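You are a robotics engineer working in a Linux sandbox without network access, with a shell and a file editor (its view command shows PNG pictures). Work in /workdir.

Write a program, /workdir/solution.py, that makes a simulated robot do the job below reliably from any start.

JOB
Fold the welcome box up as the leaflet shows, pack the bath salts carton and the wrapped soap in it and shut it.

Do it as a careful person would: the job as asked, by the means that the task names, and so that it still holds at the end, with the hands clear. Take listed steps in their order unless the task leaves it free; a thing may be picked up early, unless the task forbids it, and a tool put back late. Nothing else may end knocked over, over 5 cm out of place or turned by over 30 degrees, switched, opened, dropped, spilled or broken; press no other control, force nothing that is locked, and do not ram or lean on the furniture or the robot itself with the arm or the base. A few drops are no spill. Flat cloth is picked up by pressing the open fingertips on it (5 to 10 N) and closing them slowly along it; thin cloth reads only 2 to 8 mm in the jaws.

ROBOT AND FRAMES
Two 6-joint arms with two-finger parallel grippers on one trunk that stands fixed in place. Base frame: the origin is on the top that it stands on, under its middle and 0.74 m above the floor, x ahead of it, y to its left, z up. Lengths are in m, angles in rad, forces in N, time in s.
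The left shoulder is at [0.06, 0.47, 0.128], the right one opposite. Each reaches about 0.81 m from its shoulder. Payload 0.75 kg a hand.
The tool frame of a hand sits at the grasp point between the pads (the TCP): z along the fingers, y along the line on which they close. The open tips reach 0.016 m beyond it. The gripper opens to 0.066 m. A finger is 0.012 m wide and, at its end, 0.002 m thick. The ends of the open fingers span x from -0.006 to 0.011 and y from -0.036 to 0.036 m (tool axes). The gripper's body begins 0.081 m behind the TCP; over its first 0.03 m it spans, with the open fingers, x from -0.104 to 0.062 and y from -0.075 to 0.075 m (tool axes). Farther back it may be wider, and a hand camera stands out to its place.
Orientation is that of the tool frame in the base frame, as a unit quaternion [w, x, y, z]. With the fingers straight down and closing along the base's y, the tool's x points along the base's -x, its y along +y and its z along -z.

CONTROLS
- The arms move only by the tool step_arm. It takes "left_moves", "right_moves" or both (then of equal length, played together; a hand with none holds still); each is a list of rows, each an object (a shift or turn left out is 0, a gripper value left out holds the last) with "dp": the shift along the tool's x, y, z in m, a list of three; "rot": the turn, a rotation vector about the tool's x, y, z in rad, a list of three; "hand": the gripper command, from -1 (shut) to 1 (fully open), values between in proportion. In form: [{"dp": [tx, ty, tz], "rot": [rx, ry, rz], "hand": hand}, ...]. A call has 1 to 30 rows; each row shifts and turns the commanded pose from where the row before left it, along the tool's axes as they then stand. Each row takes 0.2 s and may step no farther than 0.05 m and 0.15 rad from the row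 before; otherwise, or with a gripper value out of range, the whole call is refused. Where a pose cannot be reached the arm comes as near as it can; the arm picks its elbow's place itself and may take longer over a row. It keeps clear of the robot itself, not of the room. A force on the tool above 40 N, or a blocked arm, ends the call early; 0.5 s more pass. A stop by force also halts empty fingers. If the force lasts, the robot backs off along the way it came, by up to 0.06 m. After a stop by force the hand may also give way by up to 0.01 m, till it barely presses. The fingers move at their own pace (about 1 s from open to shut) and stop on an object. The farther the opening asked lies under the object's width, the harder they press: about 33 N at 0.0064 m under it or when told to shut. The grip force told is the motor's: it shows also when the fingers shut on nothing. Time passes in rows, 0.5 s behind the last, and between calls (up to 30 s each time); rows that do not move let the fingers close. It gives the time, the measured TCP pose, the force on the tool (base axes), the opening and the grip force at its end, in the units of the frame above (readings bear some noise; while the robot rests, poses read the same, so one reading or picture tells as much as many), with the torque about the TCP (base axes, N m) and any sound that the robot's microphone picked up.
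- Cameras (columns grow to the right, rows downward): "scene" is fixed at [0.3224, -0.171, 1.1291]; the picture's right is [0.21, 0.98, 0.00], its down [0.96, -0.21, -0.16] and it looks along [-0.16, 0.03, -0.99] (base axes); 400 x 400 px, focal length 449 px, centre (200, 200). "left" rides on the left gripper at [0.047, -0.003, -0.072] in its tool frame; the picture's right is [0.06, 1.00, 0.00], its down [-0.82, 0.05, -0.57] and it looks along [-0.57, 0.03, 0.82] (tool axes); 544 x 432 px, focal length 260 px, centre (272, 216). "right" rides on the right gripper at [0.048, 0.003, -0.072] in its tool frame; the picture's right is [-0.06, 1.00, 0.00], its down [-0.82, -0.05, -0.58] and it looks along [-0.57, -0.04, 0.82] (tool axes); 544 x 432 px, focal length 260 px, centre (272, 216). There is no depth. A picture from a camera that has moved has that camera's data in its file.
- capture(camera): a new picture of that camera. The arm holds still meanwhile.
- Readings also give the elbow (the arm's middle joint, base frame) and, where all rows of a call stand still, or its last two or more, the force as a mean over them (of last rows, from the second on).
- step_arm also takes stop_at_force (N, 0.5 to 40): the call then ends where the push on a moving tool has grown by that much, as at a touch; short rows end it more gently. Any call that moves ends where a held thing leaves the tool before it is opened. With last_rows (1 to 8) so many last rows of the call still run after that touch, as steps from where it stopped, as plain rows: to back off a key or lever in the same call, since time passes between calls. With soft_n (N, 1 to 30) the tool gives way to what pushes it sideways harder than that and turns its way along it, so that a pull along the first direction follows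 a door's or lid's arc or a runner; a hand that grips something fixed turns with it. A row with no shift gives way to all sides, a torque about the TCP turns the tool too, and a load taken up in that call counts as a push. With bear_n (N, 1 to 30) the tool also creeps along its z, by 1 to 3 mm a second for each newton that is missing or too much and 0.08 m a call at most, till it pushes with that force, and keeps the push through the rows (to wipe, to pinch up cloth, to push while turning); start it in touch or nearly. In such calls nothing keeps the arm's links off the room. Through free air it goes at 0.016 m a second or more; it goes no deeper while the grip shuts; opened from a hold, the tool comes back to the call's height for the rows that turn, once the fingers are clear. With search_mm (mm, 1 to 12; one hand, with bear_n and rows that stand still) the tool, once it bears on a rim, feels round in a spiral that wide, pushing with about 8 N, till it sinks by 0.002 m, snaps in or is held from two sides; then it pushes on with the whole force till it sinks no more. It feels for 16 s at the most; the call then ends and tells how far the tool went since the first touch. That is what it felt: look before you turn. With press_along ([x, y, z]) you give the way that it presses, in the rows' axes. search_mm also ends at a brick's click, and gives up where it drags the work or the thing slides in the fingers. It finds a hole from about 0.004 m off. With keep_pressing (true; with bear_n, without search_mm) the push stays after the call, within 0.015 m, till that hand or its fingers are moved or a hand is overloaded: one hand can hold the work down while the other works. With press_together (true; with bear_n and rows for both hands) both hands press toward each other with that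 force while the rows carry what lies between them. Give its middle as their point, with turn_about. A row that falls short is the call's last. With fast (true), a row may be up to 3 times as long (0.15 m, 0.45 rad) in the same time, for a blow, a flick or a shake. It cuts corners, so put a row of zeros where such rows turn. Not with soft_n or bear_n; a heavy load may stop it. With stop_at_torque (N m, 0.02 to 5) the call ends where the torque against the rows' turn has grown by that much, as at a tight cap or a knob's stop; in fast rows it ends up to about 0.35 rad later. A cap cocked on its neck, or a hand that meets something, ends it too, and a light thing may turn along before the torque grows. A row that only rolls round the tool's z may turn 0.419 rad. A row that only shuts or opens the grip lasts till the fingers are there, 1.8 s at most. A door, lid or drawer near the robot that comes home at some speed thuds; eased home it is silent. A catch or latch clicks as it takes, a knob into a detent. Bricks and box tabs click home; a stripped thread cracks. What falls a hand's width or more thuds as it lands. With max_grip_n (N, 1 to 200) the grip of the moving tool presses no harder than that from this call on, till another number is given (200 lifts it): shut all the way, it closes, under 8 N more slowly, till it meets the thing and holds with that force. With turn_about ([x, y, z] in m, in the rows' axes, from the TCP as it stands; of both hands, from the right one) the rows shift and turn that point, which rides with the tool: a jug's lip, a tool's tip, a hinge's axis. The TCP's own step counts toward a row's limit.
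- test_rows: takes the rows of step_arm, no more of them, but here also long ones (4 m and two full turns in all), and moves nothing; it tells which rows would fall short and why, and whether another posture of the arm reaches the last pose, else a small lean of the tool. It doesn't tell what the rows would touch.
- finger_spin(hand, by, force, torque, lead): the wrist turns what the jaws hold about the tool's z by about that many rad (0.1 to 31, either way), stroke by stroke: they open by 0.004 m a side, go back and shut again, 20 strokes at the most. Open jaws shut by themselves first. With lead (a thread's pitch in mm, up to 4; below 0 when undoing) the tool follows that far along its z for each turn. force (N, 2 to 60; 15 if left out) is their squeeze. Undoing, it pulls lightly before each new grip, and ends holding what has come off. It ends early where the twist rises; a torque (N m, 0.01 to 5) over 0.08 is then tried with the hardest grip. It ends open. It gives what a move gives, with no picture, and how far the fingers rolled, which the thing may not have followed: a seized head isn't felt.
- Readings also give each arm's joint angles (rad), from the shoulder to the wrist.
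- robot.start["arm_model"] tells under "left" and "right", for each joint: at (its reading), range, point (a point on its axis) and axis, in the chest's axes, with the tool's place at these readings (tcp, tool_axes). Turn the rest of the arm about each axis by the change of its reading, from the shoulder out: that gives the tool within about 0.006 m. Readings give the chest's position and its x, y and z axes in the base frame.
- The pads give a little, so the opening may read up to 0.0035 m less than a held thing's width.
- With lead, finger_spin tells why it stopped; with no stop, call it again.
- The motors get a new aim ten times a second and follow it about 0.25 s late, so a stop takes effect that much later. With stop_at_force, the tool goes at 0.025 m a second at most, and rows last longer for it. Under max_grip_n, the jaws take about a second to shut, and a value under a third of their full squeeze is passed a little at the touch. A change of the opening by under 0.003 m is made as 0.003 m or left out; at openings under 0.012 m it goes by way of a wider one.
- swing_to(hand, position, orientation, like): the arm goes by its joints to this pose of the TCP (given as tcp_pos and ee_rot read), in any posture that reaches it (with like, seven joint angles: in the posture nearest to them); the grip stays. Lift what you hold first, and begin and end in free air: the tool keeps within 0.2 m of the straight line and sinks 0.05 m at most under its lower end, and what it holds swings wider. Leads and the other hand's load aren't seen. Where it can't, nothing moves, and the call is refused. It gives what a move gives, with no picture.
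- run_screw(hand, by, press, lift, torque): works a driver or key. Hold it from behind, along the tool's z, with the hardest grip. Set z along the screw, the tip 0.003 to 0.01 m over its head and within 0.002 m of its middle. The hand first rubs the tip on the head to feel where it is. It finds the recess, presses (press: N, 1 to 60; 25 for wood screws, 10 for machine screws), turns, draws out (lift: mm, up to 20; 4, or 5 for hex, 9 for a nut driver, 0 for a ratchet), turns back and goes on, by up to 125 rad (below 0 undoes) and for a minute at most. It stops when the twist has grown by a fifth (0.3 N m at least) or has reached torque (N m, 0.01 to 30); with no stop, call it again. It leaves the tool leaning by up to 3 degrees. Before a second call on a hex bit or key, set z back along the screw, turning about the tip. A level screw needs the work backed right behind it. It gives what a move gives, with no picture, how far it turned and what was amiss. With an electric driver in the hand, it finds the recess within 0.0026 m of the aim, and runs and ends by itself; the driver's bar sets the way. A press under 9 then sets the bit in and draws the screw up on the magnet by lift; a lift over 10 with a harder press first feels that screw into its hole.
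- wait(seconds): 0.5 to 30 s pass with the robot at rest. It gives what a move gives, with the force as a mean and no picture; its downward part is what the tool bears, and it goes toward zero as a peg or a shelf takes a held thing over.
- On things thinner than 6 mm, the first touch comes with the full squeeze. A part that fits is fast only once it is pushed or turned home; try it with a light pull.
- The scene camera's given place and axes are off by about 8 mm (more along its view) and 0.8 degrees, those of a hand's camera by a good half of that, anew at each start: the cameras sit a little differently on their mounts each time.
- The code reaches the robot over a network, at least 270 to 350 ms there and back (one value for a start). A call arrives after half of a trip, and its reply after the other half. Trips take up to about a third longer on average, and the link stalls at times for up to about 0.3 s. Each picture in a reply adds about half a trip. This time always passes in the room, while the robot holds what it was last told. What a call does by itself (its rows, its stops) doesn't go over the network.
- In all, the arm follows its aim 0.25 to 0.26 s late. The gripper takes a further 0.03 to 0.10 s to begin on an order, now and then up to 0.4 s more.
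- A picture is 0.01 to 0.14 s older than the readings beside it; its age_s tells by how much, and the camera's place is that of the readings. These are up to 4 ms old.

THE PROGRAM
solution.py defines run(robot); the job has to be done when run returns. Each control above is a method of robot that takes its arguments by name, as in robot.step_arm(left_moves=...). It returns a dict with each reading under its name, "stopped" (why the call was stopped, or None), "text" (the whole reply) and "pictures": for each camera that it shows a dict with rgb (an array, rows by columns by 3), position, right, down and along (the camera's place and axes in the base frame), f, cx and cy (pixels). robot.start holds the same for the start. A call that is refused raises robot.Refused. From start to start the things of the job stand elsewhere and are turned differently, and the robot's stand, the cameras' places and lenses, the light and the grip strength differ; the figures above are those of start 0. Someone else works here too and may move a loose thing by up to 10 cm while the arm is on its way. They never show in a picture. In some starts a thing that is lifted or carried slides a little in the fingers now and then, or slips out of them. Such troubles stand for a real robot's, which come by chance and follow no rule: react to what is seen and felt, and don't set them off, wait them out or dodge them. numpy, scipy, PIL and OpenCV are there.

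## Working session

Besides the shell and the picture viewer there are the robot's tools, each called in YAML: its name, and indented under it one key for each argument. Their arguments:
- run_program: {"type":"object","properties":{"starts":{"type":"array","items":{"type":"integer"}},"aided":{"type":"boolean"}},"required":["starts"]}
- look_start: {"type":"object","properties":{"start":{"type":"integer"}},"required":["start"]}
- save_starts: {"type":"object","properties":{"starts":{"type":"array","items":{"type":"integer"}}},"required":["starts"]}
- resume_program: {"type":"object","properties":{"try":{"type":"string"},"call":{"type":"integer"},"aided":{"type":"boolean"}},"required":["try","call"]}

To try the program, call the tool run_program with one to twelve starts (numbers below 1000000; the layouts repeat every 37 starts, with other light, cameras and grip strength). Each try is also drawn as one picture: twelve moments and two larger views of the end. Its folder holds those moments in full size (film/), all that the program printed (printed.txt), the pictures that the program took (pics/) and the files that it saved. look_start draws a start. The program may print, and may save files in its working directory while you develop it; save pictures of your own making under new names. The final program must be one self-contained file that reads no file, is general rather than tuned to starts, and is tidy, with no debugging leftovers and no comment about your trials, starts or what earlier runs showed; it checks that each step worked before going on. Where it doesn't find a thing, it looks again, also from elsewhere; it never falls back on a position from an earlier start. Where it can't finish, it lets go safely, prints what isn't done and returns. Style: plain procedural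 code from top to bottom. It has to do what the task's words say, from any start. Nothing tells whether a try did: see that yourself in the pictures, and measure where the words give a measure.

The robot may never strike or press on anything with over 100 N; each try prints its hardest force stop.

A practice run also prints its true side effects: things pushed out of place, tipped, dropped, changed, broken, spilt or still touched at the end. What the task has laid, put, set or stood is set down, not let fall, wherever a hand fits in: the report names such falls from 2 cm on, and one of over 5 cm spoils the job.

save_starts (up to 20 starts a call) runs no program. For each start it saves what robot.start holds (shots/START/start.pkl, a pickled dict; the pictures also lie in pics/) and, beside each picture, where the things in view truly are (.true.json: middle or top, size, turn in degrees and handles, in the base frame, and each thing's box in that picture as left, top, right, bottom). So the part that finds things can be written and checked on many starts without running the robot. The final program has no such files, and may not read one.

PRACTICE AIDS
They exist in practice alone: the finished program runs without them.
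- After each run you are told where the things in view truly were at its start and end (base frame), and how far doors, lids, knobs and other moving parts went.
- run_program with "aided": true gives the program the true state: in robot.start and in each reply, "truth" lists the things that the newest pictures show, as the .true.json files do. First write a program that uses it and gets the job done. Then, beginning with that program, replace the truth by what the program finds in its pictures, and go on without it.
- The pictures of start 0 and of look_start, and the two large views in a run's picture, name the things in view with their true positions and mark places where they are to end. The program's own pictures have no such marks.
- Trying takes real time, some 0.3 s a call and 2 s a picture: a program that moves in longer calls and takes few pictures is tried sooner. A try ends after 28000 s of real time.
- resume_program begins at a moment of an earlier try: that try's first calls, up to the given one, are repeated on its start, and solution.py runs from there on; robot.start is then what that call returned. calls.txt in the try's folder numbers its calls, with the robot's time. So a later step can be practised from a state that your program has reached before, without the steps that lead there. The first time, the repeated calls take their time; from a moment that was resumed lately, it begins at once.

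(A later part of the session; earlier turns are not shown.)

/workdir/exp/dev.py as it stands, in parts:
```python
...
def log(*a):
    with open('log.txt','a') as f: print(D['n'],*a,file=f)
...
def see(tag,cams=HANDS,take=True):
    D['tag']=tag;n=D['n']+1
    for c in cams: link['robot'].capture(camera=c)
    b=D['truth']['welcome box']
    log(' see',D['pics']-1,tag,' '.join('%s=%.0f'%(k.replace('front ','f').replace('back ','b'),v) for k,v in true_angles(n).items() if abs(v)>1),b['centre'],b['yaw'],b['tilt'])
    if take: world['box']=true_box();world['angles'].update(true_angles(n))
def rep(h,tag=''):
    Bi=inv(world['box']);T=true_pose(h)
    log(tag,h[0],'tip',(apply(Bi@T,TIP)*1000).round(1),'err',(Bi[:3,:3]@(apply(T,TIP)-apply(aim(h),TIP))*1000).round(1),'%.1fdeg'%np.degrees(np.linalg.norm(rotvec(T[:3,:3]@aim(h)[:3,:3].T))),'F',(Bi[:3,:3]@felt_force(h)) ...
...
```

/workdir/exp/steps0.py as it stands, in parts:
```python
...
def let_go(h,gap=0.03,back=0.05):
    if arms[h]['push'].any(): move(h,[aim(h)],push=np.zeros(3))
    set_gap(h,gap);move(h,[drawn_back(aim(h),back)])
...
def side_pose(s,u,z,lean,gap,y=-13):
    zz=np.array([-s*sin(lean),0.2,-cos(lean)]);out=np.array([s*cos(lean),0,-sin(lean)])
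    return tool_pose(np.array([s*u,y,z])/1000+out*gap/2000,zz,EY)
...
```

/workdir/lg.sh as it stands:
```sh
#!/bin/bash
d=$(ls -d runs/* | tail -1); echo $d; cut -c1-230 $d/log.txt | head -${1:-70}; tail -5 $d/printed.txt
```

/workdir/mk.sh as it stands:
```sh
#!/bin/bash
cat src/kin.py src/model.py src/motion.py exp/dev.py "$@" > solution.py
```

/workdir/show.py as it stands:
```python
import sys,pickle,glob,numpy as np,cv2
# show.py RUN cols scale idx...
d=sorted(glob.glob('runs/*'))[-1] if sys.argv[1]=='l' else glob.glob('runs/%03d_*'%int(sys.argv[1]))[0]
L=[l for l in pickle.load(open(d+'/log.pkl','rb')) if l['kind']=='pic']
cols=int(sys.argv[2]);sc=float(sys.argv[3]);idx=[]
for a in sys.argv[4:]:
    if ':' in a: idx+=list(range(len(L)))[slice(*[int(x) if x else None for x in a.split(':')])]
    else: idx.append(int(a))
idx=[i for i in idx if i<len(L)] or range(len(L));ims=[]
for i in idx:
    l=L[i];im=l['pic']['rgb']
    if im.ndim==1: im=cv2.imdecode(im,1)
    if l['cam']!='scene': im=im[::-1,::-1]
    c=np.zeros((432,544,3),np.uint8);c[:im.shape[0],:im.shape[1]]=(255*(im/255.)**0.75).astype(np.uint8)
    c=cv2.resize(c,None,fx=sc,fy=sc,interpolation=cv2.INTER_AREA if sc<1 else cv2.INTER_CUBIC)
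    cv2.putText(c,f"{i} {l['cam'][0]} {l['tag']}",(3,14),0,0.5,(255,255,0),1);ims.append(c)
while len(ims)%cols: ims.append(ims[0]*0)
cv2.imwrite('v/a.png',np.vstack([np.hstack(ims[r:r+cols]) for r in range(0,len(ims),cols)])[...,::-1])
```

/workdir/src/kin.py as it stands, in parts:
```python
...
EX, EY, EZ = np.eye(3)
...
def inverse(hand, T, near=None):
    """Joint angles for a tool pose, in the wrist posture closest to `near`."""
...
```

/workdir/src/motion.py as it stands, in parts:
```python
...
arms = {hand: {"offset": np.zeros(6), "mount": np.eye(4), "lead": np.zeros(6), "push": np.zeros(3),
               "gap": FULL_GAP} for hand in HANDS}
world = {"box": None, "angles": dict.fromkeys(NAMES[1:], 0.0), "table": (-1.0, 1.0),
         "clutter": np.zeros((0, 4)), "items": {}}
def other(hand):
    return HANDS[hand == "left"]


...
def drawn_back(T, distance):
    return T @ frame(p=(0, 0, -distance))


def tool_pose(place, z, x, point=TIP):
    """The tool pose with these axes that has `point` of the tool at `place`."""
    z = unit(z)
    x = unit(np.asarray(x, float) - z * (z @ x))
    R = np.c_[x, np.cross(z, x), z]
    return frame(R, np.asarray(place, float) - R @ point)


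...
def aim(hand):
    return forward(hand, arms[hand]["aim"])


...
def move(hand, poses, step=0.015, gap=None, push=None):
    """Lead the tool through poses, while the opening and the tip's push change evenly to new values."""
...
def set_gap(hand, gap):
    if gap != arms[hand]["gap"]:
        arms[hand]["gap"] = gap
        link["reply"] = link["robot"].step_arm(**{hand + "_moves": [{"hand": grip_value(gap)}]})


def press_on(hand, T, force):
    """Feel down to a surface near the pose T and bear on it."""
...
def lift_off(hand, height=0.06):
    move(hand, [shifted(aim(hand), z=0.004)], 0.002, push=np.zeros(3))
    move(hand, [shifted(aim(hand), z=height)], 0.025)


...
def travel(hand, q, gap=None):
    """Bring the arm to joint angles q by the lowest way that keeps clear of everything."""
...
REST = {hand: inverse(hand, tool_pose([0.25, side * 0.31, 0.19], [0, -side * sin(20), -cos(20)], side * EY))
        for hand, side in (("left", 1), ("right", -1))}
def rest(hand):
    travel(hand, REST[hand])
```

```bash
cd /workdir && cat exp/dev.py exp/steps0.py
```

```text
# ================= dev harness
import pickle,time,traceback
np.set_printoptions(precision=3,suppress=True,linewidth=200,legacy='1.25')
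LOG=[];D={'n':0,'truth':{},'pics':0}
def log(*a):
    with open('log.txt','a') as f: print(D['n'],*a,file=f)
TN={'front':'front wall','back':'back wall','lid':'lid','tuck':'tuck flap'}
for s_,n_ in (('+','right'),('-','left')):
    TN.update({'front ear'+s_:n_+' front ear','back ear'+s_:n_+' back ear','wing'+s_:n_+' lid wing','outer'+s_:n_+' outer wall','rim'+s_:n_+' wall top','inner'+s_:n_+' inner wall'})
def note(r):
    for t in r.get('truth',[]) or []: D['truth'][t['name'].replace('welcome box ','')]=dict(t,n=D['n'])
class Proxy:
    def __init__(s,robot): s.r=robot;s.Refused=robot.Refused;s.start=robot.start;note(robot.start)
    def __getattr__(s,name):
        def call(**kw):
            try: r=getattr(s.r,name)(**kw)
            except s.Refused as e: D['n']+=1;log('REFUSED',name,str(e)[:200]);raise
            D['n']+=1
            if name=='capture':
                note(r);cam=kw['camera'];pic=r['pictures'][cam];D['pics']+=1
                LOG.append({'kind':'pic','tag':D.get('tag',''),'n':D['n'],'cam':cam,'pic':dict(pic,rgb=cv2.imencode('.jpg',pic['rgb'],[1,97])[1].ravel()),'truth':r.get('truth'),'r':{k:v for k,v in link['reply'].items() if k not in('pictures','truth')},'world':pickle.loads(pickle.dumps({k:world[k] for k in ('box','angles','items')})),'arms':pickle.loads(pickle.dumps({h:{k:v for k,v in arms[h].items() if k!='views'} for h in HANDS}))})
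            else:
                extra=[l for l in r['text'].split('\n') if not l.startswith(('left_','right_','chest','time','left joints','right joints','stops so far'))]
                if extra: log('  !',[e[:160] for e in extra])
                for h in HANDS:
                    if (h+'_moves' in kw or kw.get('hand')==h) and np.linalg.norm(np.array(r[h+'_contact_force'])+arms[h]['push'])>13: log('  FORCE',h,r[h+'_contact_force'])
                LOG.append({'kind':'move','n':D['n'],'name':name,'r':{k:v for k,v in r.items() if k not in('pictures','truth','text')},'aim':{h:arms[h].get('aim') for h in HANDS}})
            return r
        return call
def true_box():
    b=D['truth']['welcome box'];return frame(rz(np.radians(b['yaw'])),[b['centre'][0],b['centre'][1],0])
def true_angles(since=0): return {k:D['truth'][v]['now'] for k,v in TN.items() if v in D['truth'] and D['truth'][v]['n']>=since}
def see(tag,cams=HANDS,take=True):
    D['tag']=tag;n=D['n']+1
    for c in cams: link['robot'].capture(camera=c)
    b=D['truth']['welcome box']
    log(' see',D['pics']-1,tag,' '.join('%s=%.0f'%(k.replace('front ','f').replace('back ','b'),v) for k,v in true_angles(n).items() if abs(v)>1),b['centre'],b['yaw'],b['tilt'])
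    if take: world['box']=true_box();world['angles'].update(true_angles(n))
def rep(h,tag=''):
    Bi=inv(world['box']);T=true_pose(h)
    log(tag,h[0],'tip',(apply(Bi@T,TIP)*1000).round(1),'err',(Bi[:3,:3]@(apply(T,TIP)-apply(aim(h),TIP))*1000).round(1),'%.1fdeg'%np.degrees(np.linalg.norm(rotvec(T[:3,:3]@aim(h)[:3,:3].T))),'F',(Bi[:3,:3]@felt_force(h)).round(0),'gap',round(felt_gap(h)*1000,1),link['reply'][h+'_grasp_force'])
CAL12={'left':np.radians([-1.76,0.29,0.21,4.13,-0.9,1.13]),'right':np.radians([-0.33,-0.05,0.13,0.56,0.01,0.89])}
def run(robot):
    open('log.txt','w').close();robot=Proxy(robot);link['robot']=robot
    link['reply']=robot.start if 'left_tcp_pos' in robot.start else robot.wait(seconds=0.5)
    for h in HANDS: arms[h]['offset']=CAL12[h];take_up_pose(h);arms[h]['gap']=felt_gap(h)
    world['table']=(-0.4,0.37)
    try:
        for h in HANDS: swing(h,arms[h]['aim'])
        see('start',['scene','left','right']);main()
    except Exception: log(traceback.format_exc()[-500:]);see('abort',['left','right','scene'])
    finally: pickle.dump(LOG,open('log.pkl','wb'))
def grasp(x,y,heading,flip):
    z=np.array([cos(heading),sin(heading),0])
    return tool_pose([x,y,CARD/2],z,flip*np.cross(EZ,z))
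def held(panel,G,state): return state[0]@panel_frames(state[1])[panel]@G
def folded(**a): return dict(world['angles'],**a)
def sweep(a,b,step=6): return np.linspace(a,b,int(abs(b-a)/step)+2)
def side_of(h): return int(np.sign(apply(inv(world['box']),SHOULDER[h])[0]))
def plan_pinch(h,panel,grasps,states,gap,back=0.05):
    fr=[s[0]@panel_frames(s[1])[panel] for s in states];opts=[]
    for cost,x,y,hd in grasps:
        for f in (1,-1):
            G=grasp(x,y,hd,f);opts.append((cost,[drawn_back(fr[0]@G,back)]+[F@G for F in fr]+[drawn_back(fr[-1]@G,back)],(G,x,y,hd,f)))
    sc,q,lab=best_way(h,opts,[box_points(*t) for t in states[:1]+states],gap)
    if q is None: raise Trouble('no grasp '+panel)
    log('plan',h,panel,round(sc,2),lab[1:],q);return q,lab[0]
def pinch(h,panel,grasps,states,gap,back=0.05):
    q,G=plan_pinch(h,panel,grasps,states,gap,back);travel(h,q,gap);move(h,[held(panel,G,states[0])]);set_gap(h,0);rep(h,'pinch')
    if felt_gap(h)<0.0004: raise Trouble('empty')
    return G
def lead(h,panel,G,states,push=None):
    move(h,[held(panel,G,s) for s in states],push=push);world['box'],world['angles']=states[-1][0],dict(states[-1][1])
def let_go(h,gap=0.03,back=0.05):
    if arms[h]['push'].any(): move(h,[aim(h)],push=np.zeros(3))
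    set_gap(h,gap);move(h,[drawn_back(aim(h),back)])
HEEL=np.array([0.0085,0,0.016])
def slide(h,spot,d):
    p=apply(world['box'],[*spot,CARD]);u=unit((SHOULDER[h]-p)*[1,1,0]);T=tool_pose(p,-EZ*cos(35)-u*sin(35),u,HEEL)
    travel(h,inverse(h,shifted(T,z=0.05)),0.002);press_on(h,T,13);move(h,[shifted(aim(h),*d)],0.012);rep(h,'slid');lift_off(h)
def hold(h,spot,ln=30,F=8):
    p=apply(world['box'],[*spot,CARD]);u=unit((SHOULDER[h]-p)*[1,1,0]);T=tool_pose(p,-EZ*cos(ln)-u*sin(ln),u,HEEL)
    travel(h,inverse(h,shifted(T,z=0.07)),0.002);press_on(h,T,F)
def set_after(bend): return 0.59*bend
def pitched(B,pitch,height=0): return shifted(B@turn_about(PANELS['front']['pivot'],EX,np.radians(pitch)),z=height)

def tipped(B,f): return B@turn_about(PANELS['back']['pivot'],EX,-np.radians(f))
def leaning(place,s,lean,azimuth,roll=0,point=TIP):
    out=np.array([s*cos(azimuth),sin(azimuth),0]);z=-out*sin(lean)-EZ*cos(lean)
    return tool_pose(place,z,rot(z*np.radians(s*roll))@(out*cos(lean)-EZ*sin(lean)),point)
def hold_down(h,spots,azimuths,states,extra=np.zeros((0,3)),F=8):
    s=side_of(h);B=world['box'];card=np.concatenate([box_points(*t) for t in states]+[extra])
    opts=[(0.05*k,[shifted(T,z=0.05),T],(T,spot,az,ln,ro)) for k,spot in enumerate(spots) for az in azimuths for ln in (20,30,40,52) for ro in (0,75) for T in [B@leaning([s*spot[0],spot[1],CARD],s,ln,az,ro,HEEL)]]
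    sc,q,lab=best_way(h,opts,[box_points(*states[0]),card],0.002)
    if q is None: raise Trouble('no hold')
    log('hold',h,round(sc,2),lab[1:]);travel(h,q,0.002);press_on(h,lab[0],F)
def push_path(panel,spot,s,angles,start,end,turned=None):
    out=[]
    for a,o in zip(angles,np.linspace(start,end,len(angles))):
        F=panel_frames(folded(**{turned or panel:a}))[panel];T=leaning(apply(F,[*spot,0]),s,*o);n=-F[:3,2]
        out.append(world['box']@shifted(T,*n*(abs(n@T[:3,:2])@[0.0085,0.003])))
    return out
def push_fold(h,panel,spot,a0,a1,ways,turned=None,lead=12,force=0):
    s=side_of(h);name=turned or panel;A=[*sweep(a0-lead,a1,8),*sweep(a1-8,set_after(a1)-15,8)];opts=[]
    for k,(o0,o1) in enumerate(ways):
        n=len(sweep(a0-lead,a1,8));P=push_path(panel,spot,s,A[:n],o0,o1,turned);P+=[T for T,a in zip(P[-2::-1],A[n-2::-1]) if a>max(set_after(a1)-22,a0-lead-1)]
        P=[drawn_back(P[0],0.05)]+P+[drawn_back(P[-1],0.06)];opts.append((0.03*k,P,(P,o0,o1)))
    now=[a0]+[max(a,a0) for a in A[:n]]+[max(a,set_after(a1)) for a in A[n-2::-1]]
    sc,q,lab=best_way(h,opts,[box_points(world['box'],folded(**{name:a})) for a in now],0.002)
    if q is None: raise Trouble('no push '+panel)
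    log('push',h,panel,round(sc,2),lab[1:]);travel(h,q,0.002);P=lab[0];move(h,P[1:n+1],0.025)
    if force:
        f0=felt_force(h)[2]
        for a in range(a1+2,a1+22,2):
            move(h,push_path(panel,spot,s,[a],lab[2],lab[2]));log('  a',a,round(felt_force(h)[2]-f0,1))
            if felt_force(h)[2]-f0>force: break
    link['robot'].wait(seconds=3);see('max',HANDS,False);move(h,P[n+1:],0.025);world['angles'][name]=set_after(a1);set_gap(h,0.05);see('set',[h])
def rolled(B,s,a): return B@turn_about(np.array([s*0.0857,0,0]),s*EY,np.radians(a))
def side_pose(s,u,z,lean,gap,y=-13):
    zz=np.array([-s*sin(lean),0.2,-cos(lean)]);out=np.array([s*cos(lean),0,-sin(lean)])
    return tool_pose(np.array([s*u,y,z])/1000+out*gap/2000,zz,EY)
ROLL_OVER=[(235,50,45,2),(215,12,45,2),(167,9,45,2),(160,32,45,2),(146,53,45,2),(126,70,42,2),(105,82,38,2),(90,92,33,28),(80,100,27,55),(66,96,22,55),(53,87,18,55),(44,73,15,58),(41,58,13,58),(42,45,12,53),(46,33,11,44),(59,24,8,30),(76,21,3,12)]
def dwell(t=3): link['reply']=link['robot'].wait(seconds=t)
def front_ear(h):
    s=side_of(h);e='front ear'+'+-'[s<0];B=world['box'];w=world['angles']['front'];a0=world['angles'][e]
    St=[(B,folded(**{e:a,'front':np.interp(a,[a0,30],[w,82])})) for a in sweep(a0,147,10)]
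    Bk=[(B,folded(**{e:a,'front':np.interp(a,[88,147],[91,82])})) for a in sweep(137,88,10)]
    G=pinch(h,e,[(abs(al)*0.01,s*0.12,-0.083,90+s*al) for al in range(-10,30,10)],St+Bk,0.035)
    lead(h,e,G,St);dwell(2);see('max',[h],False);lead(h,e,G,Bk);let_go(h);see('set',[h])
def side_wall(g,watch=True):
    h=other(g);s=side_of(g);B=world['box'];sn='+-'[s<0]
    panel='back ear'+'+-'[s>0];grasps=[(abs(al-40)*0.01,-s*0.115,0.085,-90+s*al) for al in range(30,50,5)];a0=world['angles']
    Up=[(B,folded(**{'back':t,panel:np.interp(t,[a0['back'],92],[a0[panel],90])})) for t in sweep(a0['back'],91.5)];St=[(rolled(B,-s,a),Up[-1][1]) for a in (0,5,10,15)]
    G=pinch(h,panel,grasps,Up+St,0.035)
    lead(h,panel,G,Up);bear(h,7);rep(h,'up');see('up',[h])
    if world['angles']['lid']>-8:
        Ls=[(B,folded(lid=t)) for t in sweep(world['angles']['lid'],-35)]
        Gt=pinch(g,'tuck',[(abs(al-40)*0.01,s*0.04,0.255,-90-s*al) for al in range(20,80,10)],Ls,0.05)
        lead(g,'tuck',Gt,Ls);dwell(2);lead(g,'tuck',Gt,Ls[-4:-3]);let_go(g);see('lid back',[g])
    St=[(b,folded()) for b,a in St]
    lead(h,panel,G,St);rep(h,'rolled')
    P=[B@side_pose(s,*r) for r in ROLL_OVER]
    sc,q,_=best_way(g,[(0,P[:6],0)],[box_points(*St[0])],0.03);log('side',sc,q)
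    travel(g,q,0.002);move(g,P[1:3]);lead(h,panel,G,St[::-1]);rep(h,'unrolled');see('under',[h],False)
    for k in range(3,len(P)):
        for n in range(3):
            try: move(g,[P[k]],0.008,gap=ROLL_OVER[k][3]/1000 if k>6 else None);break
            except Trouble as e:
                if 'left the tool' not in str(e): raise
        if watch and k>=12 and k%2==0: rep(g,str(k));see('k%d'%k,[g],False)
    move(g,[B@side_pose(s,83.3,19,0,0)])
    for gp in (0.007,0.004,0): set_gap(g,gp);rep(g,'shut');see('shut',[g],False)
    set_gap(g,0.04);see('opened',[g],False);move(g,[drawn_back(aim(g),0.07)]);let_go(h,0.04,0.07)
    see('side done')
def bear(h,force):
    free=felt_force(h)[2];move(h,[aim(h)],push=-force*EZ)
    for _ in range(3):
        missing=force-(felt_force(h)[2]-free)
        if missing<1.5: break
        move(h,[aim(h)],push=arms[h]['push']-0.7*missing*EZ)
```

```bash
cd /workdir && cat exp/f5.py exp/f7.py exp/f8.py exp/flatfit.py cal2.py off.py t2.py; ./lg.sh 30
```

```text
def main():
    h='left';s=1;g=other(h)
    B=world['box'];S0=[(B,folded(front=t)) for t in sweep(20,90)]
    F=frame(rz(np.radians(90)),[0.345,0.0,0])
    St=[(tipped(F,f),folded(back=f,front=np.interp(f,[0,100,140],[90,90,120])-f)) for f in np.arange(0,141,5)]
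    G=pinch(h,'front',[(abs(al)*0.003,s*0.045,-0.093,90+s*al) for al in range(-20,70,10)],S0[::2]+St[::2],0.066)
    lead(h,'front',G,S0+St[:1]);see('at F',[h])
    hold_down(g,[(0.06,0.104),(0.06,0.125)],(15,30,45),St[:21:4],np.concatenate([apply(held('front',G,t),block_corners(BODY)) for t in St[:21:4]]))
    lead(h,'front',G,St[:10]);rep(h);see('45',[h],False)
    lead(h,'front',G,St[10:21]);rep(h);see('100',['scene',h,g],False);move(g,[drawn_back(aim(g),0.1)],push=np.zeros(3));rest(g);see('free',[g],False)
    lead(h,'front',G,St[21:]);rep(h);see('140',['scene',h,g],False)
    lead(h,'front',G,[(b,dict(a,back=max(a['back'],79))) for b,a in St[::-1]]);rep(h);see('down',HANDS,False)
    Z=frame(rz(np.radians(90)),[0.26,0,0]);lead(h,'front',G,[(Z,folded())]+[(Z,folded(front=t)) for t in [*sweep(90,120),*sweep(120,60)]]);let_go(h);rest(h);see('station')
    hold_down(g,[(0.165,-0.02)],(0,-25),[(world['box'],folded())])
    push_fold(h,'front',(s*0.035,-0.102),world['angles']['front'],146,[((45,-70),(30,-30)),((45,-50),(30,-10))],lead=20)
    push_fold(h,'front ear+',(s*0.123,-0.078),0,150,[((30,a),(33,b)) for a in (-30,0) for b in (0,-15)],lead=25)
    push_fold(h,'back ear+',(s*0.123,0.076),0,152,[((45,a),(45,b)) for a in (15,0,-15) for b in (-20,-40,-55)],lead=25)
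    rest(h);lift_off(g);rest(g);see('half')
    h,g,s=g,h,-s
    hold_down(g,[(0.125,0.0)],(0,-25),[(world['box'],folded())])
    push_fold(h,'front ear-',(s*0.123,-0.078),0,150,[((30,a),(33,b)) for a in (-30,0) for b in (0,-15)],lead=25)
    push_fold(h,'back ear-',(s*0.123,0.076),0,152,[((45,a),(45,b)) for a in (15,0,-15) for b in (-20,-40,-55)],lead=25)
    rest(h);lift_off(g);rest(g);see('ears')
def main():
    h='right';g=other(h)
    side_wall(h)
    if world['angles']['outer-']>85: rest(g);side_wall(g,False)
    for a in HANDS: travel(a,REST[a],FULL_GAP)
    see('tray')
def main():
    g='right';h=other(g);s=-1;B=world['box']
    bear(h,5);set_gap(g,0.0045);T=aim(g)
    for dz in (3,6,9,13):
        move(g,[shifted(T,z=-dz/1000)],0.002);rep(g,'down');see('down',[g],False)
    move(g,[true_pose(g)]);set_gap(g,0.04);see('opened',[g],False)
def camera_pose(p): 
    U,_,V=np.linalg.svd(np.c_[p['right'],p['down'],p['along']])
    return frame(U@V,p['position'])
def pix(p,q): return np.c_[p['cx']-0.5+p['f']*q[:,0]/q[:,2],p['cy']-0.5+p['f']*q[:,1]/q[:,2]]
def sample(im,uv):
    uv=uv.astype(np.float32);return cv2.remap(im,uv[...,0],uv[...,1],cv2.INTER_LINEAR,borderMode=cv2.BORDER_CONSTANT,borderValue=0)
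_b=EDGES['place']+0.003*np.cross(EDGES['along'],EZ)
FREE=~np.any([inside(p['outline'],_b)&(EDGES['panel']!=k) for k,p in enumerate(PANELS.values())],0)&~EDGES['creased']
def flatfit(p,T,sr=0.06,st=0.01,shift=40,only=None):
    """T: camera in box frame"""
    g=cv2.GaussianBlur(p['rgb'][...,1:].mean(2).astype(np.float32),(0,0),0.8)
    gx,gy=cv2.Sobel(g,cv2.CV_32F,1,0)/8,cv2.Sobel(g,cv2.CV_32F,0,1)/8
    rgb=cv2.GaussianBlur(p['rgb'].astype(np.float32),(0,0),1)
    top=np.percentile(g,97);dark=(rgb[...,0]<0.5*top)&(rgb[...,0]<1.3*rgb[...,2]+4)
    dark=cv2.dilate(cv2.morphologyEx(dark.astype(np.uint8),cv2.MORPH_OPEN,np.ones((7,7))),np.ones((9,9)));ok=(1-dark).astype(np.float32);ok[:3]=ok[-3:]=0;ok[:,:3]=ok[:,-3:]=0
    sel=FREE if only is None else FREE&np.isin(EDGES['panel'],[NAMES.index(n) for n in only])
    P=EDGES['place'][sel]+[0,0,CARD/2];A=EDGES['along'][sel]
    def geo(T):
        q=apply(inv(T),P);uv=pix(p,q);d=pix(p,apply(inv(T),P+1e-4*A))-uv;d/=np.linalg.norm(d,axis=1)[:,None]
        n=np.c_[-d[:,1],d[:,0]];return q,uv,n
    T0=T
    if shift:
        bx,by=[cv2.GaussianBlur(a*ok/np.maximum(np.hypot(gx,gy),top*0.06),(0,0),2.5) for a in (gx,gy)]
        best=(-1e9,)
        sh=np.array([(a,b) for a in range(-shift,shift+1,4) for b in range(-shift,shift+1,4)])
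        q,uv,n=geo(T);m=(q[:,2]>0.03)&(abs(uv[:,0]-p['cx'])<p['cx']+30)&(abs(uv[:,1]-p['cy'])<p['cy']+30);q,n=q[m][::2],n[m][::2]
        for roll in np.radians(np.arange(-6,6.1,1.5)):
            Rs=Rotation.from_rotvec(np.c_[sh/p['f'],np.full(len(sh),roll)]).as_matrix()
            u=pix(p,(q@Rs).reshape(-1,3)).reshape(len(sh),-1,2)
            sc=-(sample(bx,u)*n[:,0]+sample(by,u)*n[:,1]).sum(1)
            if sc.max()>best[0]: best=(sc.max(),Rs[sc.argmax()])
        T=T@frame(best[1])
    for rng in [14,10,7,5,3,3,2,2]:
        q,uv,n=geo(T);s=np.arange(-rng,rng+0.1,0.5);u=uv[:,None]+n[:,None]*s[:,None]
        d=-(sample(gx,u)*n[:,:1]+sample(gy,u)*n[:,1:]);k=(d*sample(ok,u)*np.exp(-0.5*(s/rng)**2)).argmax(1).clip(1,len(s)-2);i=np.arange(len(k))
        for _ in range(2): k=(k+(d[i,k+1]>d[i,k])-1*(d[i,k-1]>d[i,k])).clip(1,len(s)-2)
        a,b,c=d[i,k-1],d[i,k],d[i,k+1];e=s[k]+0.25*(a-c)/np.minimum(a-2*b+c,-1e-6)
        m=(q[:,2]>0.03)&(b>top*0.025)&(sample(ok,u)[i,k]>0.99)&(b>=a)&(b>=c)
        q,n,e,uv=q[m],n[m],e[m],uv[m]
        G=p['f']/q[:,2:]*np.c_[n,-(n*q[:,:2]).sum(1)/q[:,2]]
        J=np.c_[np.cross(G,q),-G];D=inv(T)@T0;r0=np.r_[rotvec(D[:3,:3]),D[:3,3]];W0=np.diag([sr**-2]*3+[st**-2]*3);x=np.zeros(6)
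        for _ in range(4):
            w=1/(1+((e-J@x)/(rng*0.3))**2)**2;H=(J.T*w)@J/4;x=np.linalg.solve(H+W0,(J.T*w)@e/4+W0@r0)
        T=T@frame(rot(x[:3]),x[3:])
    res=e-J@x
    return T,{'H':H,'n':int((abs(res)<1).sum()),'rms':np.sqrt(np.median(res**2))*1.48,'uv':uv,'res':res,'idx':np.nonzero(sel)[0][m],'scale':q[:,2]/p['f']}
import pickle,time
from scipy.optimize import least_squares
for f in ['src/kin.py','src/model.py','exp/flatfit.py']: exec(open(f).read())
np.set_printoptions(precision=2,suppress=True,linewidth=200)
out=pickle.load(open('cal1.pkl','rb'))
def tw(D): return np.r_[rotvec(D[:3,:3]),D[:3,3]]
def grav(q):
    # torque of gravity about each joint, rough ViperX masses
    R1=rz(q[0]);R2=R1@ry(q[1]);pe=R2@UPPER_ARM;R3=R2@ry(q[2]);pw=pe+R3[:,2]*0.3;R4=R3@rz(q[3]);R5=R4@ry(q[4]);R6=R5@rz(q[5])
    M=[(1,0.8,R2@[0.02,0,0.226]),(2,0.79,pe+R3[:,2]*0.105),(3,0.32,pe+R3[:,2]*0.25),(4,0.41,pw+R5[:,2]*0.047),(5,0.6,pw+R6@[-0.005,0,0.115])]
    ax=[EZ,R1[:,1],R1[:,1],R3[:,2],R4[:,1],R5[:,2]];pt=[0*pe,0*pe,pe,pw,pw,pw]
    return np.array([sum(ax[j]@np.cross(c-pt[j],[0,0,-9.81*m]) for k,m,c in M if k>=j) for j in range(6)])
print('fk err',np.abs([tw(inv(o['read'])@forward(o['h'],o['q'])) for o in out]).mean(0)*1000)
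R=[]
for run in ['008_start12','008_start17']:
  for h in HANDS:
    O=[o for o in out if o['run']==run and o['h']==h and o['info']['n']>80]
    M=[inv(o['read'])@o['C'] for o in O];M0=M[0]@(lambda v:frame(rot(v[:3]),v[3:]))(np.mean([tw(inv(M[0])@m) for m in M],0))
    print(run,h,'mount sd',np.std([tw(inv(M0)@m) for m in M],0)*1000)
    Q=np.array([inverse(h,o['C']@inv(M0),o['q']) for o in O]);G=np.array([grav(q) for q in Q]);QC=np.array([inverse(h,o['cmd'],o['q']) for o in O])
    def res(x,mode):
        r=[]
        for o,q,g,qc in zip(O,Q,G,QC):
            dq=x[:6]+(x[15:21]*g if mode>0 else 0)+(x[21:27]*np.tanh(g/0.02) if mode>1 else 0)+(x[27:33]*np.tanh((qc-q)/0.002) if mode>2 else 0)
            C=forward(h,q+dq)@M0@frame(rot(x[6:9]),x[9:12]);B=o['B']@frame(rz(x[12]),[x[13],x[14],0])
            r.append(tw(inv(B@o['T'])@C))
        return np.array(r)
    for mode in range(4):
        s=least_squares(lambda x:np.r_[(res(x,mode)*[200,200,200,1000,1000,1000]).ravel(),x*np.r_[[10]*6,[50]*3,[150]*3,200,2000,2000,[5]*18]],np.zeros(33),loss='soft_l1')
        r=res(s.x,mode);print('  mode',mode,'deg',np.degrees(r[:,:3].std(0)),'mm',r[:,3:].std(0)*1000)
        if mode in(0,3): print('     off',np.degrees(s.x[:6]),'mount',np.degrees(s.x[6:9]),s.x[9:12]*1000,'box',np.degrees(s.x[12]).round(2),s.x[13:15]*1000)
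    print('     flex',np.degrees(s.x[15:21]),'lash',np.degrees(s.x[21:27]),'dir',np.degrees(s.x[27:33]))
    print('     servo err deg pct',np.degrees(np.percentile(Q-QC,[5,25,75,95],axis=0)).T.round(2).tolist())
    D=np.array([inverse(h,o['B']@frame(rz(s.x[12]),[s.x[13],s.x[14],0])@o['T']@inv(M0@frame(rot(s.x[6:9]),s.x[9:12])),o['q']) for o in O])-Q
    R.append((Q,G,QC,D))
pickle.dump(R,open('cal2.pkl','wb'))
for f in ['src/kin.py','src/model.py','src/motion.py','exp/dev.py','exp/steps0.py']: exec(open(f).read())
log=print
for h in HANDS: arms[h]['aim']=REST[h]
def why(h,poses,states=None,gap=0.03):
    out=[]
    for Q,room in joint_paths(h,poses):
        lim=np.minimum((Q-JOINT_RANGE[:,0]).min(0),(JOINT_RANGE[:,1]-Q).min(0));t='j%d %.2f el%.2f s%.2f'%(lim.argmin(),lim.min(),Q[:,2].min()-0.45,abs(Q[:,4]).min()-0.2)
        out.append(t)
    c=[]
    for k,(q,T) in enumerate(zip(Q,poses)):
        card=balls(box_points(*(states[min(k,len(states)-1)] if states else (world['box'],world['angles']))))
        c.append([apply(T,block_corners(BODY))[:,2].min(),block_distance(T,hand_blocks(gap),POST),block_distance(T,hand_blocks(gap),surroundings(h)[len(POST):])]+[block_distance(T,BODY[i:i+1],card) for i in range(5)]+[ball_distance(link_balls(h,q),card)])
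    return ' | '.join(out)+'  '+' '.join('%s%d@%d'%(n,v*1000,k) for n,v,k in zip(['tab','post','oth','d405:','brk','cam','rail','mot','arm'],np.min(c,0),np.argmin(c,0)) if v<0.015)
def leaflet(x0,y0,y1,sg=1):
    return balls(np.array([(x0+sg*0.36*z,y,z) for z in np.arange(0,0.27,0.026) for y in np.arange(y0,y1+.01,0.03)]),0.005)
def pose(x,y,yaw): return frame(rz(np.radians(yaw)),[x,y,0])
exec(open('off.py').read())
ITEMS={}
world['table']=(-0.4,0.37)
h='left';g='right';s=-1;B=world['box']=pose(0.265,0,90)
world['angles'].update({'front':90,'back':90,'back ear+':90,'back ear-':90,'front ear+':90,'front ear-':90})
for al in (10,20,30,40,50):
    G=grasp(0.115,0.085,-90-al,-1);T=held('back ear+',G,(B,folded()));arms[h]['aim']=inverse(h,T);arms[h]['gap']=0
    for y in (-8,5):
        P=[B@side_pose(s,*r,y=y) for r in ROLL_OVER]
        print(al,y,[round(1000*block_distance(T,hand_blocks(0.03),surroundings(g))) for T in P[8:]],why(g,P[8:]))
runs/045_start12
5  see 2 start front=89 back=91 fear+=86 bear+=89 wing+=12 outer+=4 fear-=90 outer-=90 rim-=73 inner-=107 [0.274, 0.0, 0.001] 93.0 0
8 down r tip [-83.  -10.6  19. ] err [-0.3 -0.4  1.9] 0.6deg F [-0. -1. 10.] gap 6.2 7.6
9  see 3 down front=89 back=91 fear+=85 bear+=89 wing+=12 outer+=4 outer-=90 rim-=75 inner-=106 [0.274, 0.0, 0.001] 93.0 0
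10 down r tip [-83.  -10.7  18.5] err [-0.2 -0.5  4.4] 0.7deg F [-2.  1. 10.] gap 6.0 6.9
11  see 4 down front=89 back=91 fear+=85 bear+=89 wing+=12 outer+=4 outer-=90 rim-=76 inner-=105 [0.274, 0.0, 0.001] 93.0 0
12 down r tip [-82.8 -10.9  17.1] err [-0.  -0.8  6.1] 0.8deg F [-3.  1. 11.] gap 6.2 7.2
13  see 5 down front=89 back=91 fear+=86 bear+=89 wing+=12 outer+=4 outer-=90 rim-=76 inner-=104 [0.274, 0.0, 0.001] 93.0 0
14 down r tip [-82.8 -11.5  13.3] err [-0.1 -1.4  6.3] 0.7deg F [-4.  1. 11.] gap 6.2 7.5
15  see 6 down front=89 back=91 fear+=86 bear+=89 wing+=12 outer+=4 outer-=90 rim-=77 inner-=104 [0.274, 0.0, 0.001] 93.0 0
18  see 7 opened front=89 back=91 fear+=85 bear+=89 wing+=12 outer+=4 outer-=90 rim-=76 inner-=103 [0.274, 0.0, 0.001] 93.0 0
```

```bash
cd /workdir && ls runs/045_start12 runs/045_start12/film; cat shots/12/pics/*scene.true.json | head -c 5000
```

```text
runs/045_start12:
calls.txt
film
film.png
log.pkl
log.txt
pics
printed.txt
solution.py

runs/045_start12/film:
00_285s.png
01_301s.png
02_301s.png
03_320s.png
04_320s.png
05_337s.png
06_337s.png
07_356s.png
08_356s.png
09_368s.png
10_368s.png
11_384s.png
{"time_s": 0.0, "things": [{"name": "welcome box", "centre": [0.215, 0.034, 0.001], "size": [0.171, 0.112, 0.002], "yaw": 98.0, "tilt": 0, "foot_top_z": [0.0, 0.002], "box": [187, 199, 251, 248]}, {"name": "bath salts carton", "centre": [0.115, -0.314, 0.009], "size": [0.085, 0.05, 0.017], "yaw": -32.0, "tilt": 0, "foot_top_z": [0.0, 0.017], "box": [103, 138, 136, 169]}, {"name": "welcome box inside", "top": [0.212, 0.034, 0.002], "size": [0.132, 0.086], "yaw": 98.0}, {"name": "wrapped soap", "centre": [0.015, -0.176, 0.009], "size": [0.075, 0.048, 0.018], "yaw": -127.0, "tilt": 0, "foot_top_z": [0.0, 0.018], "box": [161, 123, 188, 152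]}, {"name": "welcome box left inner wall", "centre": [0.24, -0.14, 0.001], "handles": [[0.243, -0.16, 0.001]], "moves": "turns", "axis": [-0.99, -0.14, 0.0], "pivot": [0.236, -0.112, 0.001], "now": 0.0, "shut_open": [90.0, 0.0], "box": [148, 194, 174, 232]}, {"name": "welcome box left wall top", "centre": [0.236, -0.11, 0.001], "moves": "turns", "axis": [-0.99, -0.14, 0.0], "pivot": [0.235, -0.107, 0.001], "now": 0.0, "shut_open": [90.0, 0.0], "box": [166, 196, 175, 232]}, {"name": "welcome box left outer wall", "centre": [0.231, -0.079, 0.001], "moves": "turns", "axis": [-0.99, -0.14, 0.0], "pivot": [0.227, -0.051, 0.001], "now": -0.0, "shut_open": [90.0, 0.0], "box": [167, 195, 194, 237]}, {"name": "welcome box right inner wall", "centre": [0.191, 0.208, 0.001], "handles": [[0.188, 0.228, 0.001]], "moves": "turns", "axis": [0.99, 0.14, 0.0], "pivot": [0.195, 0.18, 0.001], "now": 0.0, "shut_open": [90.0, 0.0], "box": [266, 215, 291, 254]}, {"name": "welcome box left front ear", "centre": [0.313, -0.061, 0.001], "handles": [[0.311, -0.081, 0.001]], "moves": "turns", "axis": [-0.99, -0.14, 0.0], "pivot": [0.311, -0.036, 0.001], "now": -0.0, "shut_open": [90.0, 0.0], "box": [167, 234, 187, 256]}, {"name": "welcome box right front ear", "centre": [0.283, 0.153, 0.001], "handles": [[0.276, 0.171, 0.001]], "moves": "turns", "axis": [0.99, 0.14, 0.0], "pivot": [0.288, 0.129, 0.001], "now": -0.0, "shut_open": [90.0, 0.0], "box": [241, 249, 261, 268]}, {"name": "welcome box left back ear", "centre": [0.148, -0.084, 0.001], "handles": [[0.155, -0.103, 0.001]], "moves": "turns", "axis": [-0.99, -0.14, 0.0], "pivot": [0.143, -0.06, 0.001], "now": 0.0, "shut_open": [90.0, 0.0], "box": [178, 180, 199, 199]}, {"name": "welcome box right wall top", "centre": [0.195, 0.178, 0.001], "moves":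 "turns", "axis": [0.99, 0.14, 0.0], "pivot": [0.196, 0.176, 0.001], "now": 0.0, "shut_open": [90.0, 0.0], "box": [265, 215, 272, 251]}]}
```

View /workdir/runs/045_start12/film.png

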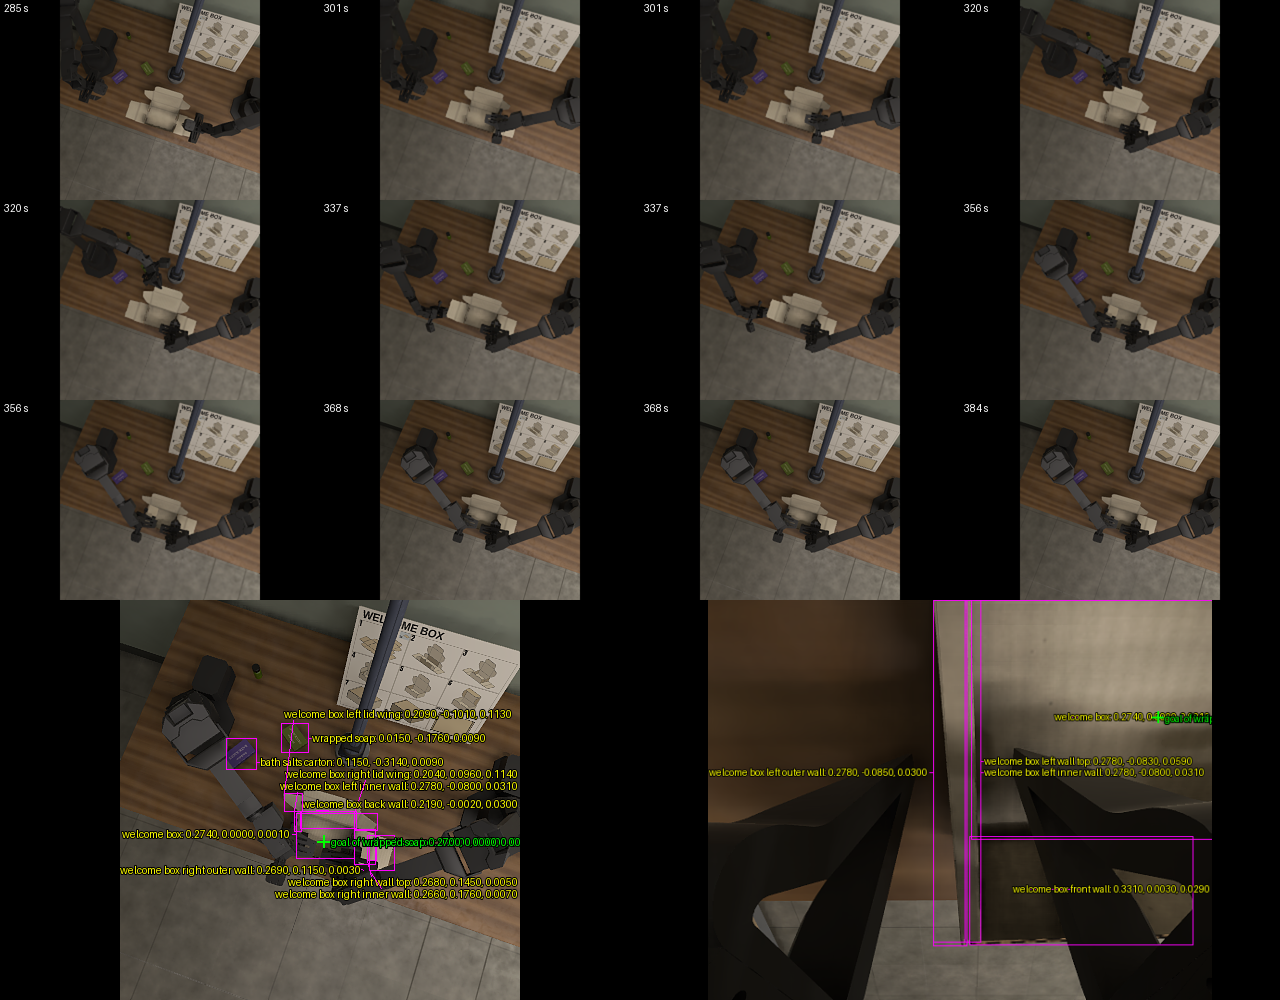

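```bash
cd /workdir && cat runs/045_start12/printed.txt | head -60; tail -22 runs/045_start12/calls.txt | cut -c1-200; python3 show.py 45 3 0.8 0 1 2 6 7; ls pics v
```

```text
226 361.9 s capture
227 363.2 s step_arm
228 365.1 s step_arm
229 365.5 s capture
230 366.8 s swing_to
231 367.9 s swing_to
232 368.3 s capture
233 368.8 s capture
234 369.4 s capture
235 370.7 s step_arm
236 372.5 s step_arm
237 373.8 s step_arm
238 374.2 s capture
239 375.7 s step_arm
240 376.2 s capture
241 377.7 s step_arm
242 378.1 s capture
243 379.8 s step_arm
244 380.2 s capture
245 381.4 s step_arm
246 382.9 s step_arm
247 383.3 s capture
pics:

v:
a.png
all.png
s0.png
```

```bash
cd /workdir
cat > exp/f9.py <<'E'
ITEMS={}
def main():
    g='right';h=other(g);s=-1;B=world['box']
    move(g,[drawn_back(aim(g),0.07)]);let_go(h,0.04,0.07);see('free');rest(h)
    set_gap(g,0.0);T=B@side_pose(s,83.3,59,0,0,y=0);press_on(g,T,6)
    for F in (6,10,14,18,22):
        rep(g,'F%d'%F);see('press',[g],False);move(g,[aim(g)],push=arms[g]['push']-4*EZ)
    lift_off(g);set_gap(g,0.066);see('after',[g])
    T=B@tool_pose([-0.03,0,0.07],[-0.3,0.1,-1],-EX);travel(h,REST[h])
    for sg in (1,-1):
        T=B@tool_pose([-0.045,0,0.075],[0,0.1,-1],sg*EX);q=inverse(g,T);log(q)
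        try: travel(g,q);see('look',[g])
        except Trouble as e: log(e)
E
grep -n "ITEMS" exp/*.py src/*.py | head; ./mk.sh exp/steps0.py exp/f9.py
```

```text
exp/f9.py:1:ITEMS={}
src/motion.py:223:    items = [balls(apply(pose, block_corners(np.array([[-ITEMS[name] / 2, ITEMS[name] / 2]]))))
```

resume_program:
  try: "045_start12"
  call: 247
  aided: true

```text
start 12: the program ran to its end; ended at 433 s after 42 calls; force stops 0; side effects: none; picture: runs/046_start12/film.png
truly, at the start (base frame, m): welcome box middle [0.215, 0.034, 0.001], turned 98.0 degrees; bath salts carton middle [0.115, -0.314, 0.009], turned -32.0 degrees; welcome box inside top [0.212, 0.034, 0.002], turned 98.0 degrees; wrapped soap middle [0.015, -0.176, 0.009], turned -127.0 degrees; welcome box left inner wall middle [0.24, -0.14, 0.001], turned to 0.0 degrees (shut 90.0, open 0.0); welcome box left wall top middle [0.236, -0.11, 0.001], turned to 0.0 degrees (shut 90.0, open 0.0); welcome box left outer wall middle [0.231, -0.079, 0.001], turned to -0.0 degrees (shut 90.0, open 0.0); welcome box right inner wall middle [0.191, 0.208, 0.001], turned to 0.0 degrees (shut 90.0, open 0.0); welcome box left front ear middle [0.313, -0.061, 0.001], turned to -0.0 degrees (shut 90.0, open 0.0); welcome box right front ear middle [0.283, 0.153, 0.001], turned to -0.0 degrees (shut 90.0, open 0.0); welcome box left back ear middle [0.148, -0.084, 0.001], turned to 0.0 degrees (shut 90.0, open 0.0); welcome box right wall top middle [0.195, 0.178, 0.001], turned to 0.0 degrees (shut 90.0, open 0.0)
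truly, at the end (base frame, m): welcome box middle [0.274, -0.001, 0.001], turned 93.0 degrees; bath salts carton middle [0.115, -0.314, 0.009], turned -32.0 degrees; welcome box inside top [0.27, -0.002, 0.002], turned 93.0 degrees; wrapped soap middle [0.015, -0.176, 0.009], turned -127.0 degrees; welcome box left wall top middle [0.278, -0.085, 0.058], turned to 95.2 degrees (shut 90.0, open 0.0); welcome box left inner wall middle [0.278, -0.082, 0.03], turned to 84.0 degrees (shut 90.0, open 0.0); welcome box left outer wall middle [0.278, -0.087, 0.03], turned to 89.5 degrees (shut 90.0, open 0.0); welcome box left front ear middle [0.31, -0.084, 0.028], turned to 89.5 degrees (shut 90.0, open 0.0); welcome box left back ear middle [0.245, -0.087, 0.029], turned to 89.5 degrees (shut 90.0, open 0.0); welcome box lid middle [0.197, -0.005, 0.11], turned to -16.7 degrees (shut 90.0, open 0.0); welcome box front wall middle [0.331, 0.001, 0.029], turned to 89.0 degrees (shut 90.0, open 0.0); welcome box back wall middle [0.217, -0.004, 0.03], turned to 86.8 degrees (shut 90.0, open 0.0); welcome box left lid wing middle [0.201, -0.104, 0.111], turned to -0.4 degrees (shut 90.0, open 0.0); welcome box right front ear middle [0.302, 0.086, 0.028], turned to 83.3 degrees (shut 90.0, open 0.0); welcome box right back ear middle [0.237, 0.083, 0.029], turned to 83.4 degrees (shut 90.0, open 0.0); welcome box tuck flap middle [0.169, -0.006, 0.185], turned to 0.0 degrees (shut 90.0, open 0.0)
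truly, parts that move: welcome box left inner wall turns from 90 (shut) to 0 (open) degrees: 0 at the start, 0 to 107.4 on the way, 84 at the end; welcome box left wall top turns from 90 (shut) to 0 (open) degrees: 0 at the start, 0 to 96.4 on the way, 95.2 at the end; welcome box left outer wall turns from 90 (shut) to 0 (open) degrees: -0 at the start, -0 to 90.4 on the way, 89.5 at the end; welcome box right inner wall turns from 90 (shut) to 0 (open) degrees: 0 at the start, 0 to 0 on the way, -0 at the end; welcome box left front ear turns from 90 (shut) to 0 (open) degrees: -0 at the start, -0 to 89.5 on the way, 89.5 at the end; welcome box right front ear turns from 90 (shut) to 0 (open) degrees: -0 at the start, -0 to 85.6 on the way, 83.3 at the end; welcome box left back ear turns from 90 (shut) to 0 (open) degrees: 0 at the start, 0 to 90 on the way, 89.5 at the end; welcome box right wall top turns from 90 (shut) to 0 (open) degrees: 0 at the start, 0 to 0.4 on the way, 0.4 at the end
```

```bash
cd /workdir && ./lg.sh 40; python3 show.py l 2 1 -2 -1
```

```text
runs/046_start12
5  see 2 start front=89 back=91 fear+=85 bear+=89 wing+=12 outer+=4 outer-=90 rim-=76 inner-=103 [0.274, 0.0, 0.001] 93.0 0
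10  see 4 free front=89 fear+=83 bear+=84 wing+=12 outer+=4 bear-=90 outer-=90 rim-=76 inner-=103 [0.274, 0.0, 0.001] 93.0 0
19 F6 r tip [-82.1   1.8  60.5] err [1.2 1.8 0.5] 0.3deg F [-0.  0.  6.] gap 0.0 23.5
20  see 5 press front=89 back=84 lid=-17 fear+=83 bear+=84 wing+=12 bear-=90 outer-=90 rim-=79 inner-=100 [0.274, 0.0, 0.001] 93.0 0
21 F10 r tip [-82.4   1.8  60. ] err [0.9 1.8 0. ] 0.3deg F [ 1. -1. 12.] gap 0.0 23.8
22  see 6 press front=89 back=84 lid=-17 fear+=83 bear+=84 wing+=12 bear-=90 outer-=90 rim-=86 inner-=93 [0.274, 0.0, 0.001] 93.0 0
23   ! ['heard: click, click']
23 F14 r tip [-82.1   1.9  59.7] err [ 1.2  1.9 -0.3] 0.3deg F [ 1. -1. 19.] gap 0.0 23.5
24  see 7 press front=89 back=87 lid=-17 fear+=83 bear+=84 wing+=12 bear-=90 outer-=90 rim-=89 inner-=91 [0.274, 0.0, 0.001] 93.0 0
25 F18 r tip [-82.2   1.8  59.5] err [ 1.1  1.8 -0.5] 0.3deg F [-1.  1. 21.] gap 0.0 23.5
26  see 8 press front=89 back=87 lid=-17 fear+=83 bear+=84 wing+=12 bear-=90 outer-=90 rim-=92 inner-=88 [0.274, 0.0, 0.001] 93.0 0
27 F22 r tip [-82.6   1.9  59. ] err [ 0.7  1.9 -1. ] 0.3deg F [-2.  2. 25.] gap 0.0 23.6
28  see 9 press front=89 back=87 lid=-17 fear+=83 bear+=84 wing+=12 bear-=90 outer-=90 rim-=96 inner-=85 [0.274, 0.0, 0.001] 93.0 0
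29   FORCE right [1.3, 2.7, 37.7]
33  see 10 after front=89 back=87 lid=-17 fear+=83 bear+=83 wing+=12 bear-=90 outer-=90 rim-=95 inner-=84 [0.274, -0.001, 0.001] 93.0 0
33 [1.059 0.496 1.323 0.086 1.376 2.559]
36  see 11 look front=89 back=87 lid=-17 fear+=83 bear+=83 wing+=12 bear-=90 outer-=90 rim-=95 inner-=84 [0.274, -0.001, 0.001] 93.0 0
36 [ 1.065  0.511  1.298  0.086  1.386 -0.577]
42  see 12 look front=89 back=87 lid=-17 fear+=83 bear+=83 wing+=12 bear-=90 outer-=90 rim-=95 inner-=84 [0.274, -0.001, 0.001] 93.0 0
```

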